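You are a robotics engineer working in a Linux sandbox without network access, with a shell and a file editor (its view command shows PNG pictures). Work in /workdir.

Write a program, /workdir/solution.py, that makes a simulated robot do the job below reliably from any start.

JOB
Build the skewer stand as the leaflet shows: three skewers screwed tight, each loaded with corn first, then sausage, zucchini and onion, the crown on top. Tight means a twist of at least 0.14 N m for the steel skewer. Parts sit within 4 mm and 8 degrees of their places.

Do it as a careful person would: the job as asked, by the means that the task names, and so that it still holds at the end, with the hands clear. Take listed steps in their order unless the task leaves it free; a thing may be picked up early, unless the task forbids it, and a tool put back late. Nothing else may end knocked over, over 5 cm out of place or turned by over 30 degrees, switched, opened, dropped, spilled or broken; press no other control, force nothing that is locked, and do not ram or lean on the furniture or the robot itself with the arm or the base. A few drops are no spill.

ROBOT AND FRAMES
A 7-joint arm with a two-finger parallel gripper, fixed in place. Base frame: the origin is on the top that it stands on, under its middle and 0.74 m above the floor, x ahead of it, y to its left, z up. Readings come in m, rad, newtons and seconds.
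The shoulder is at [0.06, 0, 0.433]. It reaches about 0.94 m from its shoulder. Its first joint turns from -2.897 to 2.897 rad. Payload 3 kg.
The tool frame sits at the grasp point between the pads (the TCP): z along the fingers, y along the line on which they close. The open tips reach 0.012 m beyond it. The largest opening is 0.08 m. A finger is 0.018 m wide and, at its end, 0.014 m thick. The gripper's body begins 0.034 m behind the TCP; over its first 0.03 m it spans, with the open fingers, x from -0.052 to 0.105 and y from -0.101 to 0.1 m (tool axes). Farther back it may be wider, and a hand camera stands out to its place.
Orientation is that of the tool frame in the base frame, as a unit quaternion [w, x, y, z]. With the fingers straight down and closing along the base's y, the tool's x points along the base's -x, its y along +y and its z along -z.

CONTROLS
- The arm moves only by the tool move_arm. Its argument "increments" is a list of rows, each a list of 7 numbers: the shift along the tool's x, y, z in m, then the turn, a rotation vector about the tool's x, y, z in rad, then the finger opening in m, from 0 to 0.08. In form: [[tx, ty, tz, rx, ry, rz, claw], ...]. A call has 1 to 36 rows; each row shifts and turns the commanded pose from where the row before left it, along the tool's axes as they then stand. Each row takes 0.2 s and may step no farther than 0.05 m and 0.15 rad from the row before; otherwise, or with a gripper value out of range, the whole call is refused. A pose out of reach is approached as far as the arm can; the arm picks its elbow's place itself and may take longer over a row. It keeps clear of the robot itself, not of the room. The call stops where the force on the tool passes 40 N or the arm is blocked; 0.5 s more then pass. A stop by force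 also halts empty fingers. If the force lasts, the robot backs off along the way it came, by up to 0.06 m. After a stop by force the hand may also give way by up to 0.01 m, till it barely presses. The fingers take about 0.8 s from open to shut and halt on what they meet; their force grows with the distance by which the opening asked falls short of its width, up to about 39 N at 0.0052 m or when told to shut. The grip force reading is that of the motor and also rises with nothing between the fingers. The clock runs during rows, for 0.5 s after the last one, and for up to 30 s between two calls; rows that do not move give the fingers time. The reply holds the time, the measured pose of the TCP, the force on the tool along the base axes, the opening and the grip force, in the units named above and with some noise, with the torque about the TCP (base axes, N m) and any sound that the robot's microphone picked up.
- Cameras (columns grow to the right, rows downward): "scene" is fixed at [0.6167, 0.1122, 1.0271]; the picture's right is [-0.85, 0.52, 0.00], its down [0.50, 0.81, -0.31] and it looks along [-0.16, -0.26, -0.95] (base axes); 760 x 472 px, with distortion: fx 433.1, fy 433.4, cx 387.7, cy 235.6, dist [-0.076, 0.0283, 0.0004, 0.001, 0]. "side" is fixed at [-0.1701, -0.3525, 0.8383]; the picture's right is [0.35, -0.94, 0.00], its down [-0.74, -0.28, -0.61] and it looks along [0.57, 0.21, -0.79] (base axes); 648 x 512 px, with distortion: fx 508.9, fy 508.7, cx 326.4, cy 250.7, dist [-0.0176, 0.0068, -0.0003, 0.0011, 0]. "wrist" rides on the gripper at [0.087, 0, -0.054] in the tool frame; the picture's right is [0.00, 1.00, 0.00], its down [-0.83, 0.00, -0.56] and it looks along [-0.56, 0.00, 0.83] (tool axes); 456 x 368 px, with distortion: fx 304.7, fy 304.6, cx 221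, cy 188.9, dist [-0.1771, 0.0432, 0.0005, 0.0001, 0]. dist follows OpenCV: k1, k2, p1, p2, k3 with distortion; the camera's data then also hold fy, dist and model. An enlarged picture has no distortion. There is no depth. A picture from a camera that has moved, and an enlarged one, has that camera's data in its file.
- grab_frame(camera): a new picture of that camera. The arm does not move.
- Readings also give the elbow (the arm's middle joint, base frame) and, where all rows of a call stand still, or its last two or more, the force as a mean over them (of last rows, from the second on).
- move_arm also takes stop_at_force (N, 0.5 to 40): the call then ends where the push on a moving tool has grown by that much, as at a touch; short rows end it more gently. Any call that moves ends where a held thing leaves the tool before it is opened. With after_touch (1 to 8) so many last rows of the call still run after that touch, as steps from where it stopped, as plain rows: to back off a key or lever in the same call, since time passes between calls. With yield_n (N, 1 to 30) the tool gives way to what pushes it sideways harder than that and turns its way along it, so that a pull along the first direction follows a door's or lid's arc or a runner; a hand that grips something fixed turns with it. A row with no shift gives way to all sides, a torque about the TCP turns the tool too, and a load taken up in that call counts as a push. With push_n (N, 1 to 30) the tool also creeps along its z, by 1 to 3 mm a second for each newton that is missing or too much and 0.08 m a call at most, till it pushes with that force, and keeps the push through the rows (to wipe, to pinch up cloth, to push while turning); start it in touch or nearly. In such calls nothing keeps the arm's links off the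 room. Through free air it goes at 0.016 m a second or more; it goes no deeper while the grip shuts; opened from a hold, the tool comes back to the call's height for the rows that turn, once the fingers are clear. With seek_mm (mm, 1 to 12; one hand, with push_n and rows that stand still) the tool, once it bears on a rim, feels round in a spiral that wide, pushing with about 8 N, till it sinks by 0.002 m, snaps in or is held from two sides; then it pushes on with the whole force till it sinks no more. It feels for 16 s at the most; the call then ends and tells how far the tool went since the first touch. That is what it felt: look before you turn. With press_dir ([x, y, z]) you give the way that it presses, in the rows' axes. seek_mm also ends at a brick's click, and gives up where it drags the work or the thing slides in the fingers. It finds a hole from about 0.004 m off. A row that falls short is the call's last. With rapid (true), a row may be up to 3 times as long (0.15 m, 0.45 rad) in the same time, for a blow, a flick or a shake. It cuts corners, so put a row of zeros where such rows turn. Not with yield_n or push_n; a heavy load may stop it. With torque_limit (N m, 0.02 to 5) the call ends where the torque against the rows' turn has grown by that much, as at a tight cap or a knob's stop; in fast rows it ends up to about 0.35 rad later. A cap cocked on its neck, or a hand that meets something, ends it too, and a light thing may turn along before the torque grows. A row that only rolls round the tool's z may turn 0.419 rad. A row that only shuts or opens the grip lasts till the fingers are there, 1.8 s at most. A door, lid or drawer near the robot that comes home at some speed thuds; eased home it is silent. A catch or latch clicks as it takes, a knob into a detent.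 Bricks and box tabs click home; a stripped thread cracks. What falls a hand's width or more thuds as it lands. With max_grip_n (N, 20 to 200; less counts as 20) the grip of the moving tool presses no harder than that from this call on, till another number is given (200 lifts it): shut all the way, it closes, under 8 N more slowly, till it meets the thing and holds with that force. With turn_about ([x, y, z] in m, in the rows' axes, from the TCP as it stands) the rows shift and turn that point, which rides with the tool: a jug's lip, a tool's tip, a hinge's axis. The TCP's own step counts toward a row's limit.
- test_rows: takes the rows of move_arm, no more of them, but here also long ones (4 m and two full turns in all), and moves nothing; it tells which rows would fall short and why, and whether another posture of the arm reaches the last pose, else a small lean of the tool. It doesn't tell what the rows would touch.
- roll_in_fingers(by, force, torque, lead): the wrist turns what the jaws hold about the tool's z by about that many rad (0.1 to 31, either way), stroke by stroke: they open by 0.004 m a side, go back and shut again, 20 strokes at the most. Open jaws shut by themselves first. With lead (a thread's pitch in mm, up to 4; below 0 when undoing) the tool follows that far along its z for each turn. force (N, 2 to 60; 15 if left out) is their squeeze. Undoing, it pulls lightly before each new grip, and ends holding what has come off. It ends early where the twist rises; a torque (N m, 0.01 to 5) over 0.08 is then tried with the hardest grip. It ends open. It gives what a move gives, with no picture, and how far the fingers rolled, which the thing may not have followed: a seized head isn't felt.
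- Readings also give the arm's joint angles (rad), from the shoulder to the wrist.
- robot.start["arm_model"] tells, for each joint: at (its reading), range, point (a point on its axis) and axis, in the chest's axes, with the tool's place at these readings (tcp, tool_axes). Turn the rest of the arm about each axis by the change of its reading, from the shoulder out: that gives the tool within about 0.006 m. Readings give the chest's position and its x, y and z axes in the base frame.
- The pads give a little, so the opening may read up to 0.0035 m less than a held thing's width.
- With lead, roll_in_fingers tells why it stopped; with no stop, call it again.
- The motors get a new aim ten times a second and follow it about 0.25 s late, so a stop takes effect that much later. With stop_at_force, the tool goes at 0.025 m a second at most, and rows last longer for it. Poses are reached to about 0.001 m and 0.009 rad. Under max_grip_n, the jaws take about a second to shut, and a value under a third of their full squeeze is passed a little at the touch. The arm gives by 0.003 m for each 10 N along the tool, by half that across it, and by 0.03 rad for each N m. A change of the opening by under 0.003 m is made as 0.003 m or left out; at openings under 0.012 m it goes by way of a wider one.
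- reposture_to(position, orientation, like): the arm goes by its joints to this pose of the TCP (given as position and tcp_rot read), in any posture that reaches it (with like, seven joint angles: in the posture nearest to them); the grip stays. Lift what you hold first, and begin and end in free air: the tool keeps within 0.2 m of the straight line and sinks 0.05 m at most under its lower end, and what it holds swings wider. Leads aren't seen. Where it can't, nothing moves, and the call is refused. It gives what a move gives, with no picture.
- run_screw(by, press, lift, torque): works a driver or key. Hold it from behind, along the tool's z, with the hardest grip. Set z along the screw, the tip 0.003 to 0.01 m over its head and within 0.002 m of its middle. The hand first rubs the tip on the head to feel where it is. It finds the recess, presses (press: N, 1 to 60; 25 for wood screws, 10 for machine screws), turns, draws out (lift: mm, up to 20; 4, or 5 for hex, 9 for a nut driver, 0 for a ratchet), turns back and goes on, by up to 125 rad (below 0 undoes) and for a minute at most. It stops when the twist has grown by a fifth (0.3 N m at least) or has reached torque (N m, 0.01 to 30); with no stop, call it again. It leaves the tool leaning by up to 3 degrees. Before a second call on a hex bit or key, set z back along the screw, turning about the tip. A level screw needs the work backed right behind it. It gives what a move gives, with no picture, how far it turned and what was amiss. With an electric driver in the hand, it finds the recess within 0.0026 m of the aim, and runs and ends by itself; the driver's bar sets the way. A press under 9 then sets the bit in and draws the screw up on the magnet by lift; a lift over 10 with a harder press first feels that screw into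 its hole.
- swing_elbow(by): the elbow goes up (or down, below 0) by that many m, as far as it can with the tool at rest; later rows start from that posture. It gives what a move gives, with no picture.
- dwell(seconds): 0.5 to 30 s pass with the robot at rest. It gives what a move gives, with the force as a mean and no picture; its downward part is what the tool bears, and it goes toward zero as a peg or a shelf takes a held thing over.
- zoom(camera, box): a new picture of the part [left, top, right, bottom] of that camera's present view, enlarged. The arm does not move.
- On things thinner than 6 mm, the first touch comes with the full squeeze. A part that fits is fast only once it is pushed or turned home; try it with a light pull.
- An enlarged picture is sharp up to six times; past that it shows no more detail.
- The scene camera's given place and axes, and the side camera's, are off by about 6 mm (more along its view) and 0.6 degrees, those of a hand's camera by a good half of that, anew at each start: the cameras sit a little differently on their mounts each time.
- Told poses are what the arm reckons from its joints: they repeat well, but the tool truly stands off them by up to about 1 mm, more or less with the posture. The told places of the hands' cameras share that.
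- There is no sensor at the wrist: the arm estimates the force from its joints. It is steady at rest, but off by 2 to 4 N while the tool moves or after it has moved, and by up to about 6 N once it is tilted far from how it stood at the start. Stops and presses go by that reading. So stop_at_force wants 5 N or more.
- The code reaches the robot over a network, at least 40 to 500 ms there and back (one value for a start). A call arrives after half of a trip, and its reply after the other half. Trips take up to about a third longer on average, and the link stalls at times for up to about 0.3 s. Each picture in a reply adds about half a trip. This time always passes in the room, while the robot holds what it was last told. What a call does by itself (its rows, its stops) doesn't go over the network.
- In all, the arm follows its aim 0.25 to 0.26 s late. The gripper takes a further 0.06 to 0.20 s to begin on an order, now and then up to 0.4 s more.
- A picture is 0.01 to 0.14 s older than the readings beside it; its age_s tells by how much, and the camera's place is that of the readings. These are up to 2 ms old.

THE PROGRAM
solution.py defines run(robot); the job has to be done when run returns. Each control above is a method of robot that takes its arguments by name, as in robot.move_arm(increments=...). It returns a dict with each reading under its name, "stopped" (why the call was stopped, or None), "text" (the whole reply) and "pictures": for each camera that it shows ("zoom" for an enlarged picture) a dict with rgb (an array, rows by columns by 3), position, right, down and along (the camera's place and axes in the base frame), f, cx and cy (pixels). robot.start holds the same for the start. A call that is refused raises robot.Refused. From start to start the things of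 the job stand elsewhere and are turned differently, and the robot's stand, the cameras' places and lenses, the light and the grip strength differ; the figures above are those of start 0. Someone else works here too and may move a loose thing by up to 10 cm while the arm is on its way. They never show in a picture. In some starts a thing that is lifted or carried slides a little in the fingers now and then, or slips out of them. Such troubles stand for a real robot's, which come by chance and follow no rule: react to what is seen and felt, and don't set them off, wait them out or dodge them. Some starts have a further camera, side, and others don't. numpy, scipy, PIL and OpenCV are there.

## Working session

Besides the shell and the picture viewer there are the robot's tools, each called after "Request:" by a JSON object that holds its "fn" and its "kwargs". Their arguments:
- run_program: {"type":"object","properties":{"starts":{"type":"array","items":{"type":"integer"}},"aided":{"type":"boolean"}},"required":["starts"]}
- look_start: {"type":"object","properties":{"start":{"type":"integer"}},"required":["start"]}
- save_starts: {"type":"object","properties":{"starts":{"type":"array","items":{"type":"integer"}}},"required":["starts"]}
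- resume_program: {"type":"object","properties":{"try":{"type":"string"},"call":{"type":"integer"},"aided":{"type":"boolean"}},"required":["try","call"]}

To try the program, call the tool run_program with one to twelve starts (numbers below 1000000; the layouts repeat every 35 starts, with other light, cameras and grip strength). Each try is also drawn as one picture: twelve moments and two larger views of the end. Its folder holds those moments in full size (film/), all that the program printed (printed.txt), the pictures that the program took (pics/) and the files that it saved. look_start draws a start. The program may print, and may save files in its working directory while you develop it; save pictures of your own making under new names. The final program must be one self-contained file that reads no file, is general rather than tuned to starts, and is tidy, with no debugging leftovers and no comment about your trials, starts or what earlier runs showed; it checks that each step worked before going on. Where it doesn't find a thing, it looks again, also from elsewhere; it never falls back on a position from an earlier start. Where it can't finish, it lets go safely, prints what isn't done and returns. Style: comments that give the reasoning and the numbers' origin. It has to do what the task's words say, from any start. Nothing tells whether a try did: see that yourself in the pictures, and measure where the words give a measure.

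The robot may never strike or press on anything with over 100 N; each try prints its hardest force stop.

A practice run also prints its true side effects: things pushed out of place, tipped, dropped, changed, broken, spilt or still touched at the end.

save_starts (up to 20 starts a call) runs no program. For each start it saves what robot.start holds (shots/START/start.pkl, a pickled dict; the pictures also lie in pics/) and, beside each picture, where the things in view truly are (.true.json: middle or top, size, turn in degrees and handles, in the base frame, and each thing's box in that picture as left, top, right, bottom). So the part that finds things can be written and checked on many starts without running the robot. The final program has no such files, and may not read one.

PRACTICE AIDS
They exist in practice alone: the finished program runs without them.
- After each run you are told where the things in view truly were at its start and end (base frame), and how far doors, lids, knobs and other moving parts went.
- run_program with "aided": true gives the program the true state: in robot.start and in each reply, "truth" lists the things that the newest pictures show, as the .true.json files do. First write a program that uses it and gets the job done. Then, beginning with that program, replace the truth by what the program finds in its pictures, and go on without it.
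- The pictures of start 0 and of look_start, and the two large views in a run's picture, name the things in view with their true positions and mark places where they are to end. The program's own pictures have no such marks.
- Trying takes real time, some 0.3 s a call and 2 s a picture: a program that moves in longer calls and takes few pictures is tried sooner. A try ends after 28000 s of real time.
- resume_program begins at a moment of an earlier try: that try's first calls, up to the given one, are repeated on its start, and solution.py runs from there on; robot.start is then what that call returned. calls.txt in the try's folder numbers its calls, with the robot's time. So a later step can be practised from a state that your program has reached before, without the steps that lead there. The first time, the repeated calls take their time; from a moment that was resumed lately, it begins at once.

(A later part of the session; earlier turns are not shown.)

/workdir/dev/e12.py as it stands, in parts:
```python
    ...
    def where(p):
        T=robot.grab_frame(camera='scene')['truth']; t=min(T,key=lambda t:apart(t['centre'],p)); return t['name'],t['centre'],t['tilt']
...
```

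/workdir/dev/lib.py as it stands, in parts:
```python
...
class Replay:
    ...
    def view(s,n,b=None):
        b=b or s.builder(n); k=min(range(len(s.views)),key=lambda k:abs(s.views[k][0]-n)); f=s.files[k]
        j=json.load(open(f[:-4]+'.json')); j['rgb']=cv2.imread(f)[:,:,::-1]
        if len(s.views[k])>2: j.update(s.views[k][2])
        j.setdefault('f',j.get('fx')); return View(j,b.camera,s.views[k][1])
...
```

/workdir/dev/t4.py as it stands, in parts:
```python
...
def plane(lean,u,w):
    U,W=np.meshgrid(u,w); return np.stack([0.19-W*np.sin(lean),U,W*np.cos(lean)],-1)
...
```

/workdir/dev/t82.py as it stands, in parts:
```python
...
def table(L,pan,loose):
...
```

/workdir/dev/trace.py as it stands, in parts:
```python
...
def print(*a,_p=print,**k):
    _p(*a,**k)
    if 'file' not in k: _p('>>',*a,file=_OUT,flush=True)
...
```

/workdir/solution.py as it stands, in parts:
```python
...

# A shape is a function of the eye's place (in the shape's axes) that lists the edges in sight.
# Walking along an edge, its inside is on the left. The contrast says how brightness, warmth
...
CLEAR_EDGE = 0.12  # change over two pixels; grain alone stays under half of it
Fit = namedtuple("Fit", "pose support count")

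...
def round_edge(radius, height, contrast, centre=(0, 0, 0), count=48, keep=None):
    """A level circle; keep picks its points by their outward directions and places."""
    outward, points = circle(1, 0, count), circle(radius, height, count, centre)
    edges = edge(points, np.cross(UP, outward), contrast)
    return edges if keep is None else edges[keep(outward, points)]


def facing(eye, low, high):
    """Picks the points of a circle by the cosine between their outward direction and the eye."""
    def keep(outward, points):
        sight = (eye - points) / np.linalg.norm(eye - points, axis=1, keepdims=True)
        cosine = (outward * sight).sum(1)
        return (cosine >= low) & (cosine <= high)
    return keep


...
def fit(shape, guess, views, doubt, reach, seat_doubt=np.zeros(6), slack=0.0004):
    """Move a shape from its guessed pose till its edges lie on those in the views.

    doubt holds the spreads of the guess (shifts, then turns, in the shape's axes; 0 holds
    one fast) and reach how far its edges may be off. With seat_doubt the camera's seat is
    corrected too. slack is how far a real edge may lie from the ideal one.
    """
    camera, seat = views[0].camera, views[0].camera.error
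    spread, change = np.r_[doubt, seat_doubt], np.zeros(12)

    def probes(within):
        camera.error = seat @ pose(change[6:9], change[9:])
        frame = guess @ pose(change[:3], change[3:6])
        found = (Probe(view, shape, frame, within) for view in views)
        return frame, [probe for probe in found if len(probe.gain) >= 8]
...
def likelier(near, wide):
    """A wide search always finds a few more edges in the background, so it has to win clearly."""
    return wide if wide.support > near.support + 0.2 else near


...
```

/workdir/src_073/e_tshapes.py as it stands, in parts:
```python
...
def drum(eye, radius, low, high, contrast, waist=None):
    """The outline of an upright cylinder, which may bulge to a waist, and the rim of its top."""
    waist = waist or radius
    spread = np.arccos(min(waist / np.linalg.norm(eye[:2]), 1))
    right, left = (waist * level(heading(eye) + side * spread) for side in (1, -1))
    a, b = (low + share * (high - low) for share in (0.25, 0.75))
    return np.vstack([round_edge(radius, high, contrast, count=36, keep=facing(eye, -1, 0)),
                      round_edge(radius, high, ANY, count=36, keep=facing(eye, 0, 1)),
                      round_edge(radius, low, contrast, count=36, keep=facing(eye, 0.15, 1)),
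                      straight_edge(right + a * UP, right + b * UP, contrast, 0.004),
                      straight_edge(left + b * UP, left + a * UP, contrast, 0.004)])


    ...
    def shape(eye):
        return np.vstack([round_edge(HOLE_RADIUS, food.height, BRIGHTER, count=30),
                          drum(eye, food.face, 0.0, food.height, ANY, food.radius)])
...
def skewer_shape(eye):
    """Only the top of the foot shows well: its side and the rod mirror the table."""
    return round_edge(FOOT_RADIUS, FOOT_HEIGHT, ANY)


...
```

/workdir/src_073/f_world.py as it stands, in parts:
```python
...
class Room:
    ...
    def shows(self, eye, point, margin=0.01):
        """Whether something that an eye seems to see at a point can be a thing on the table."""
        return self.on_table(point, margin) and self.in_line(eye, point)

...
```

```bash
cd /workdir; mkdir -p new; cat > new/a_base.py <<'E'
"""Build the skewer stand that the leaflet shows.

Three steel skewers are screwed onto the studs of a pan. Each then gets corn, sausage, zucchini and
onion, and the crown goes over the three tips.

Only the hand camera is used. It surveys the table, is calibrated on the pan, and looks again just
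before a part is taken, just before it is put on, and after. Every way of the hand is checked against a
model of the room and of all parts. A step that goes wrong raises a Setback: the hand gets clear, looks
for what has slipped or been moved, and the step begins anew.

Lengths are in m and angles in rad; a pose is a 4 x 4 matrix. Sizes and colours are measured in
calibrated pictures, unless a comment names the job or the robot's description as their origin.
"""
from collections import namedtuple
from contextlib import suppress
from copy import copy
from functools import cache, partial
from itertools import chain, combinations, permutations, product, repeat

import cv2
import numpy as np
from scipy.spatial import cKDTree
from scipy.spatial.transform import Rotation

# ------------------------------------------------------------------------------------------- geometry

UP = np.array([0.0, 0.0, 1.0])
TURN = 2 * np.pi


def pose(position=(0, 0, 0), turn=(0, 0, 0)):
    """A pose from a position and either a rotation vector or a matrix of axes."""
    result = np.eye(4)
    result[:3, :3] = turn if np.ndim(turn) == 2 else Rotation.from_rotvec(turn).as_matrix()
    result[:3, 3] = position
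    return result


def place(frame, points):
    return np.asarray(points) @ frame[:3, :3].T + frame[:3, 3]


def inverse(frame):
    return pose(-frame[:3, 3] @ frame[:3, :3], frame[:3, :3].T)


def shifted(frame, by):
    return pose(by) @ frame


def rotation_vector(frame):
    return Rotation.from_matrix(frame[:3, :3]).as_rotvec()


def tilt(frame):
    """The angle between a frame's z axis and the vertical."""
    return np.arccos(np.clip(frame[2, 2], -1, 1))


def unit(vectors):
    return vectors / (np.linalg.norm(vectors, axis=-1, keepdims=True) + 1e-12)


def dot(a, b):
    return (a * b).sum(-1, keepdims=True)


def heading(vector):
    return np.arctan2(vector[1], vector[0])


def level(angle):
    """The level unit vector with this heading."""
    return np.stack([np.cos(angle), np.sin(angle), np.zeros_like(angle)], -1)


def wrap(angle):
    return (angle + np.pi) % TURN - np.pi


def apart(a, b):
    """Distance on the table's plane."""
    return np.linalg.norm(np.asarray(a)[..., :2] - np.asarray(b)[..., :2], axis=-1)


def circle(radius, height, count=48, centre=(0, 0, 0)):
    return radius * level(np.arange(count) * TURN / count) + height * UP + centre


def line(start, end, step):
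    count = int(np.ceil(np.linalg.norm(np.subtract(end, start)) / step)) + 1
    return np.linspace(start, end, count)


def square(centre, half, cell, height):
    """Points of a level square, as rows by columns by 3."""
    steps = np.arange(-half, half + cell / 2, cell)
    x, y = np.meshgrid(steps + centre[0], steps + centre[1])
    return np.stack([x, y, np.full_like(x, height)], -1)


def ramp(value, low, high):
    """0 at low, 1 at high and straight between."""
    return np.clip((value - low) / (high - low), 0, 1)
E
cat > new/b_sizes.py <<'E'


# ----------------------------------------------------------------------------------- sizes and colours

# From the robot's description: the shoulder, and the hand camera's place and axis in the tool frame.
SHOULDER = np.array([0.06, 0.0, 0.433])
EYE, EYE_AXIS = (0.087, 0, -0.054), (-0.56, 0, 0.83)
FINGERS_DOWN = pose(turn=np.diag([-1.0, 1.0, -1.0]))
WIDE_OPEN = 0.08
PLATE = np.array([[-0.19, -0.13, 0.06], [0.157, 0.217, 0.102]])  # opposite corners of its foot plate

# Every part's own axes start at the middle of its underside, with z up.
PAN_RADIUS, PAN_HEIGHT = 0.0848, 0.0193
HANDLE_END, HANDLE_SIDE = 0.1074, 0.022  # the pan's x points along its handle
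HANDLE_UNDERSIDE, HANDLE_TOP = 0.015, 0.018
STUD_CIRCLE, STUD_TOP = 0.042, 0.025  # three studs; one is opposite the handle
FOOT_RADIUS, FOOT_HEIGHT = 0.0135, 0.018  # a skewer's threaded foot
ROD_RADIUS, SKEWER_LENGTH = 0.003, 0.156
HOLE_RADIUS = 0.004  # in the slices and in the crown's rings
RING_RADIUS, RING_HEIGHT = 0.0105, 0.004  # the crown's x points to one of its three rings
KNOB_RADIUS, KNOB_TOP = 0.011, 0.034

Colour = namedtuple("Colour", "warm pink")  # ranges of View.tones, from light to shade
Food = namedtuple("Food", "radius height face cut skin")  # face is the radius of the cut face
FOODS = {  # in the order that the job asks for
    "corn": Food(0.023, 0.028, 0.0212,
                 cut=Colour((0.45, 1.5), (-1.5, -0.55)), skin=Colour((0.5, 1.3), (-1.2, -0.55))),
    "sausage": Food(0.016, 0.026, 0.016,
                    cut=Colour((-0.1, 0.1), (0.3, 0.4)), skin=Colour((0.3, 1.2), (0.2, 0.45))),
    "zucchini": Food(0.0215, 0.022, 0.0211,
                     cut=Colour((-0.38, -0.25), (-0.19, -0.11)), skin=Colour((-0.4, 0.3), (-1.5, -0.6))),
    "onion": Food(0.023, 0.024, 0.0217,
                  cut=Colour((-0.6, -0.45), (0.22, 0.3)), skin=Colour((-0.5, 0.05), (0.7, 1.9))),
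}

# The table stands in a corner. Its own axes start there: x along the side wall, y along the back
# wall. The leaflet, an A3 card, leans towards the back wall on a narrower prop.
TABLE_DEPTH = 0.795
WORK_WIDTH = 0.92  # beyond it stand the jars and the leaflet of another job
LEAFLET_FROM, LEAFLET_TO, LEAFLET_FOOT = 0.238, 0.661, 0.19
LEAFLET_LEAN, LEAFLET_TOP, OVERHANG = np.radians(30), 0.264, 0.06
BOARD_HEIGHT = 0.009
BOARD = np.array([[0.207, 0.112, -0.01], [0.498, 0.33, BOARD_HEIGHT]])  # the cutting board


def top_of(kind):
    """Height of the face by which a part is known."""
    return FOODS[kind].height if kind in FOODS else {"skewer": FOOT_HEIGHT, "crown": KNOB_TOP}[kind]
E
cat > new/c_view.py <<'E'


# ------------------------------------------------------------------------------------------- pictures

Tones = namedtuple("Tones", "bright warm pink seen")


def told_pose(picture):
    axes = np.stack([picture[name] for name in ("right", "down", "along")], 1)
    return pose(picture["position"], Rotation.from_matrix(axes).as_matrix())


class Camera:
    """What all pictures of the hand camera share: its seat on the hand and its colour cast."""

    def __init__(self, start):
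        tool = pose(start["position"], np.transpose(start["arm_model"]["tool_axes"]))
        self.seat = inverse(tool) @ told_pose(start["pictures"]["wrist"])
        self.error = np.eye(4)  # from the told seat to the true one
        self.doubt = 0.005  # how far it may still be off; at first as the robot's description says
        self.wood = np.zeros(2)  # warmth and pinkness of the table


class View:
    """One picture of the hand camera, read by points in the base frame."""

    def __init__(self, picture, camera, opening):
        self.camera, self.opening = camera, opening
        self.told = told_pose(picture)
        self.tool = self.told @ inverse(camera.seat)
        self.focal = np.array([picture["f"], picture.get("fy", picture["f"])])
        self.middle = np.array([picture["cx"], picture["cy"]])
        self.distortion = picture.get("dist", (0, 0, 0, 0, 0))
        self.rgb = cv2.GaussianBlur(picture["rgb"].astype(np.float32), (0, 0), 0.7)  # against the grain
        self.open = np.zeros(self.rgb.shape[:2], np.uint8)
        self.open[2:-2, 2:-2] = 1
        for side in (-1, 1):
            self.hide(place(self.tool, self.finger(side)))

    def finger(self, side):
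        """Corners round a finger, in tool axes, grown by the doubt in the camera's seat."""
        grow, inner = self.camera.doubt, self.opening / 2
        profile = ((-grow, 0.013 + grow), (0.016 + grow, 0.013 + grow), (-grow, -0.03), (0.03 + grow, -0.03))
        return [(x * (0.011 + grow), side * (inner + y), z) for x in (-1, 1) for y, z in profile]

    def hide(self, corners):
        """Leave out the part of the picture that a near body with these corners covers."""
        hull = cv2.convexHull(np.round(self.pixels(corners)).astype(np.int32))
        cv2.fillConvexPoly(self.open, hull, 0)

    @property
    def pose(self):
        return self.told @ self.camera.error

    @property
    def eye(self):
        return self.pose[:3, 3]

    def footprint(self):
        """Middle and half the side of a square that holds what the view shows well of the table."""
        axis = self.pose[:3, 2]
        reach = self.eye[2] / max(-axis[2], 0.6)
        return self.eye + reach * axis, min(0.9 * reach, 0.45)

    def pixels(self, points, error=None):
        """Where points appear, by OpenCV's lens model; error is another seat to try for the camera."""
        frame = self.pose if error is None else self.told @ error
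        local = (np.asarray(points) - frame[:3, 3]) @ frame[:3, :3]
        flat = local[..., :2] / np.maximum(local[..., 2:], 1e-4)
        # The model holds only inside the picture: keep what lies far out, far out.
        x, y = flat[..., 0].clip(-3, 3), flat[..., 1].clip(-3, 3)
        r2 = np.minimum(x * x + y * y, 1.6)
        k1, k2, p1, p2, k3 = self.distortion
        gain = 1 + r2 * (k1 + r2 * (k2 + r2 * k3))
        bent = np.stack([x * gain + 2 * p1 * x * y + p2 * (r2 + 2 * x * x),
                         y * gain + 2 * p2 * x * y + p1 * (r2 + 2 * y * y)], -1)
        return bent * self.focal + self.middle

    def read(self, pixels):
        """Colours at a grid of pixels, and whether each is in open view."""
        grid = np.atleast_2d(pixels.T).T.astype(np.float32).reshape(len(pixels), -1, 2)
        rgb = cv2.remap(self.rgb, grid, None, cv2.INTER_LINEAR, borderMode=cv2.BORDER_REPLICATE)
        seen = cv2.remap(self.open, grid, None, cv2.INTER_NEAREST) > 0
        return rgb.reshape(*pixels.shape[:-1], 3), seen.reshape(pixels.shape[:-1])

    def tones(self, points):
        """Brightness, warmth and pinkness at these points, and whether each is seen.

        All three are logarithms, so shadow changes only the first. Warmth (red over blue) and
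        pinkness (red and blue over green) count from the table's wood, which takes out the colour
        cast of the light and the camera.
        """
        rgb, seen = self.read(self.pixels(points))
        red, green, blue = np.moveaxis(np.log(rgb + 4), -1, 0)
        return Tones((red + green + blue) / 3, red - blue - self.camera.wood[0],
                     red + blue - 2 * green - self.camera.wood[1], seen)
E
cat > new/d_fit.py <<'E'


# ----------------------------------------------------------------------------------- fitting outlines

# A shape is a function of the eye's place (in the shape's axes) that lists the edges in sight, each
# point as its place, the edge's direction and its contrast. Walking along an edge, its inside is on
# the left. The contrast says how the three tones change from the inside out; ANY takes any change.
ANY, BRIGHTER, DARKER, WARMER, COOLER = (0, 0, 0), (1, 0, 0), (-1, 0, 0), (0, 1, 0), (0, -1, 0)
TONE_AXES = np.array([[1 / 3, 1 / 3, 1 / 3], [1, 0, -1], [1, -2, 1]])
CLEAR_EDGE = 0.12  # change over two pixels; grain alone stays under half of it
FIXED = np.zeros(6)  # no doubt in a pose
Fit = namedtuple("Fit", "pose support count")  # support is the share of the counted points that fit


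def edge(points, along, contrast):
    return np.hstack([points, *(np.broadcast_to(one, np.shape(points)) for one in (along, contrast))])


def straight_edge(start, end, contrast, step):
    return edge(line(start, end, step), np.subtract(end, start), contrast)


def round_edge(radius, height, contrast, count, centre=(0, 0, 0), keep=None):
    """A level circle; keep picks its points by their outward directions and places."""
    outward, points = circle(1, 0, count), circle(radius, height, count, centre)
    edges = edge(points, np.cross(UP, outward), contrast)
    return edges if keep is None else edges[keep(outward, points)]


def facing(eye, low, high):
    """Picks the points of a circle by the cosine between their outward direction and the eye."""
    def keep(outward, points):
        cosine = dot(outward, unit(eye - points))[:, 0]
        return (cosine >= low) & (cosine <= high)
    return keep


class Probe:
    """Strength of a picture's edges across each point of a shape, up to reach from it."""

    def __init__(self, view, shape, frame, reach):
        body, along, contrast = np.hsplit(shape(place(inverse(frame), view.eye)), 3)
        points = place(frame, body)
        pixels = view.pixels(points)
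        tangent = unit(view.pixels(place(frame, body + 1e-4 * along)) - pixels)
        normal = tangent[:, ::-1] * [-1, 1]
        self.scale = np.median(np.linalg.norm(points - view.eye, axis=1)) / view.focal[0]  # m a pixel
        self.half = int(np.clip(reach / self.scale, 3, 45))

        # Three strips side by side across each point, averaged against the grain.
        across = np.arange(-self.half - 1, self.half + 2)[None, :, None] * normal[:, None]
        strips = [view.read(pixels[:, None] + across + side * tangent[:, None]) for side in (-1.5, 0, 1.5)]
        rgb, seen = np.mean([colours for colours, _ in strips], 0), strips[1][1]
        slope = (rgb[:, 2:] - rgb[:, :-2]) / (rgb.mean(1, keepdims=True) + 8) @ TONE_AXES.T
        strength = np.where(contrast.any(1)[:, None], (slope * contrast[:, None]).sum(2),
                            np.linalg.norm(slope * [1, 0.7, 0.5], axis=2))
        in_view = seen[:, self.half - 1:self.half + 4].all(1)
        self.strength = (strength * (seen[:, 2:] & seen[:, :-2]))[in_view]

        # How far each point moves across its edge, in pixels, as the shape's pose (six numbers) and
        # the camera's seat (six more) change.
        nudges = [pose(step[:3], step[3:]) for step in np.eye(6) * 1e-5]
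        moved = [view.pixels(place(frame @ nudge, body)) for nudge in nudges]
        moved += [view.pixels(points, view.camera.error @ nudge) for nudge in nudges]
        self.gain = ((np.array(moved) - pixels) * normal).sum(2).T[in_view] / 1e-5

    def score(self, changes, blur):
        """For each change of those twelve numbers, how much edge lies within blur of the moved points."""
        width = max(blur / self.scale, 0.5)
        near = cv2.dilate(self.strength.clip(0, 2.5 * CLEAR_EDGE), np.ones((1, 1 + 2 * int(width / 2))))
        near = cv2.GaussianBlur(near, (2 * int(width) + 3, 1), width / 2 + 0.3)
        near[:, [0, -1]] = 0
        index = np.round(changes @ self.gain.T).astype(int).clip(-self.half, self.half) + self.half
        return near[np.arange(len(near)), index].sum(1)

    def peaks(self):
        """Where the best edge lies for each point (m, outward), and how clear it is (0 to 1)."""
        offset, rows = np.arange(-self.half, self.half + 1), np.arange(len(self.strength))
        index = (self.strength * np.exp(-0.5 * (offset / self.half) ** 2))[:, 1:-1].argmax(1) + 1
        before, peak, after = (self.strength[rows, index + k] for k in (-1, 0, 1))
        vertex = 0.5 * (after - before) / np.maximum(2 * peak - before - after, 1e-6)  # of their parabola
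        clear = (peak > CLEAR_EDGE / 2) & (peak >= before) & (peak >= after)
        return (offset[index] + vertex.clip(-0.5, 0.5)) * self.scale, clear * ramp(peak, 0, CLEAR_EDGE)

    def hits(self, slack):
        """For each point, whether a clear edge lies on it."""
        offset, clear = self.peaks()
        return (clear > 0.5) & (abs(offset) < max(2 * slack, 1.2 * self.scale))


def fit(shape, guess, views, doubt, reach, seat_doubt=FIXED, slack=0.0004):
    """Move a shape from its guessed pose till its edges lie on those in the views.

    doubt holds the spreads of the guess (shifts, then turns, in the shape's axes; 0 holds one fast)
    and reach how far its edges may be off. With seat_doubt the camera's seat is corrected too. slack
    is how far a real edge may lie from the ideal one: about a pixel, seen from near.
    """
    camera, seat = views[0].camera, views[0].camera.error
    spread, change = np.r_[doubt, seat_doubt], np.zeros(12)

    def frame():
        return guess @ pose(change[:3], change[3:6])

    def probes(within):
        camera.error = seat @ pose(change[6:9], change[9:])
        found = (Probe(view, shape, frame(), within) for view in views)
        return [probe for probe in found if len(probe.gain) >= 8]

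    # Textures hold many false edges, so random guesses of the whole outline come first, ever closer
    # round the best so far.
    random = np.random.default_rng(0)
    for share in (1, 0.5, 0.25):
        guesses = random.normal(size=(1500, 12)) * spread * share
        guesses[0] = 0
        scores = (probe.score(guesses, reach * share / 5) for probe in probes(reach * share))
        change += guesses[sum(scores, np.zeros(len(guesses))).argmax()]

    # Then least squares, ever stricter with stray edges. Errors along an outline are not independent:
    # a view counts as a dozen points, however many were read.
    for share in (4, 3, 2, 1.5, 1, 1):
        normal, right = np.eye(12), -change / np.maximum(spread, 1e-12)
        for probe in probes(2 * slack * share):
            offset, clear = probe.peaks()
            limit = max(slack, probe.scale / 2)
            weight = clear / (1 + (offset / (limit * share)) ** 2) ** 2 * 12 / len(offset) / limit ** 2
            gain = probe.gain * probe.scale * spread
            normal, right = normal + gain.T * weight @ gain, right + gain.T * weight @ offset
        change += np.linalg.solve(normal, right) * spread

    hits = [hit for probe in probes(2 * slack) for hit in probe.hits(slack)]
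    return Fit(frame(), np.mean(hits) if hits else 0.0, len(hits))


def likelier(near, wide):
    """A wide search always finds a few more edges in the background, so it has to win clearly."""
    return wide if wide.support > near.support + 0.2 else near


def drum_edges(eye, radius, low, high, waist=None):
    """The outline of an upright cylinder, which may bulge to a waist, and the rim of its top."""
    waist = waist or radius
    spread = np.arccos(min(waist / np.linalg.norm(eye[:2]), 1))
    right, left = (waist * level(heading(eye) + side * spread) for side in (1, -1))
    lower, upper = ((low + share * (high - low)) * UP for share in (0.25, 0.75))
    return np.vstack([round_edge(radius, high, ANY, 36),
                      round_edge(radius, low, ANY, 36, keep=facing(eye, 0.15, 1)),
                      straight_edge(right + lower, right + upper, ANY, 0.004),
                      straight_edge(left + upper, left + lower, ANY, 0.004)])


def slice_shape(food, eye):
    return np.vstack([round_edge(HOLE_RADIUS, food.height, BRIGHTER, 30),
                      drum_edges(eye, food.face, 0.0, food.height, food.radius)])


def skewer_shape(_eye):
    """Only the top of the foot shows well: its side and the rod mirror the table."""
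    return round_edge(FOOT_RADIUS, FOOT_HEIGHT, ANY, 48)


def crown_shape(eye):
    """The knob, and the rings but for where their arms join them."""
    edges = [drum_edges(eye, KNOB_RADIUS, 0.012, KNOB_TOP)]
    for ring in circle(STUD_CIRCLE, 0, 3):
        edges += [round_edge(HOLE_RADIUS, RING_HEIGHT, ANY, 16, ring),
                  round_edge(RING_RADIUS, RING_HEIGHT, ANY, 24, ring, facing(np.zeros(3), -1, 0.8))]
    return np.vstack(edges)


def pan_shape(eye):
    """The dark pan's outline against the table: far rim, near bottom, and the handle."""
    contrast = np.add(BRIGHTER, 0.5 * np.array(WARMER))

    def beside_handle(low, high):
        return lambda outward, points: facing(eye, low, high)(outward, points) & (outward[:, 0] < 0.95)

    edges = [round_edge(PAN_RADIUS, PAN_HEIGHT, contrast, 120, keep=beside_handle(-1, 0)),
             round_edge(PAN_RADIUS, 0.0, contrast, 120, keep=beside_handle(0.1, 1))]
    # Only the handle's short sides tell the pan's heading, so they are read the most densely.
    for start, end, step in (((0.087, -HANDLE_SIDE), (HANDLE_END - 0.003, -HANDLE_SIDE), 0.001),
                             ((HANDLE_END - 0.003, HANDLE_SIDE), (0.087, HANDLE_SIDE), 0.001),
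                             ((HANDLE_END, -0.016), (HANDLE_END, 0.016), 0.004)):
        along = np.subtract(end, start)
        side_in_sight = (eye[:2] - start) @ [along[1], -along[0]] > 0
        height = HANDLE_UNDERSIDE if side_in_sight else HANDLE_TOP
        edges.append(straight_edge((*start, height), (*end, height), contrast, step))
    return np.vstack(edges)


SHAPES = {"skewer": skewer_shape, "crown": crown_shape,
          **{kind: partial(slice_shape, food) for kind, food in FOODS.items()}}
E
python3 - <<'E'
import numpy as np
# check the ring picks are the same with facing(origin)
exec(open('/workdir/new/a_base.py').read()+open('/workdir/new/b_sizes.py').read()+open('/workdir/new/c_view.py').read()+open('/workdir/new/d_fit.py').read())
for ring in circle(STUD_CIRCLE,0,3):
    o,p=circle(1,0,24),circle(RING_RADIUS,RING_HEIGHT,24,ring)
    print((o@unit(ring)>-0.8).astype(int)); print(dot(o,unit(-p))[:,0].round(2))
E
```

```text
[1 1 1 1 1 1 1 1 1 1 0 0 0 0 0 1 1 1 1 1 1 1 1 1]
[-1.   -0.98 -0.91 -0.8  -0.65 -0.46 -0.24  0.01  0.28  0.54  0.77  0.93
  0.99  0.93  0.77  0.54  0.28  0.01 -0.24 -0.46 -0.65 -0.8  -0.91 -0.98]
[1 1 1 1 1 1 1 1 1 1 1 1 1 1 1 1 1 1 0 0 0 0 0 1]
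[ 0.28  0.01 -0.24 -0.46 -0.65 -0.8  -0.91 -0.98 -1.   -0.98 -0.91 -0.8
 -0.65 -0.46 -0.24  0.01  0.28  0.54  0.77  0.93  0.99  0.93  0.77  0.54]
[1 1 0 0 0 0 0 1 1 1 1 1 1 1 1 1 1 1 1 1 1 1 1 1]
[ 0.28  0.54  0.77  0.93  0.99  0.93  0.77  0.54  0.28  0.01 -0.24 -0.46
 -0.65 -0.8  -0.91 -0.98 -1.   -0.98 -0.91 -0.8  -0.65 -0.46 -0.24  0.01]
```

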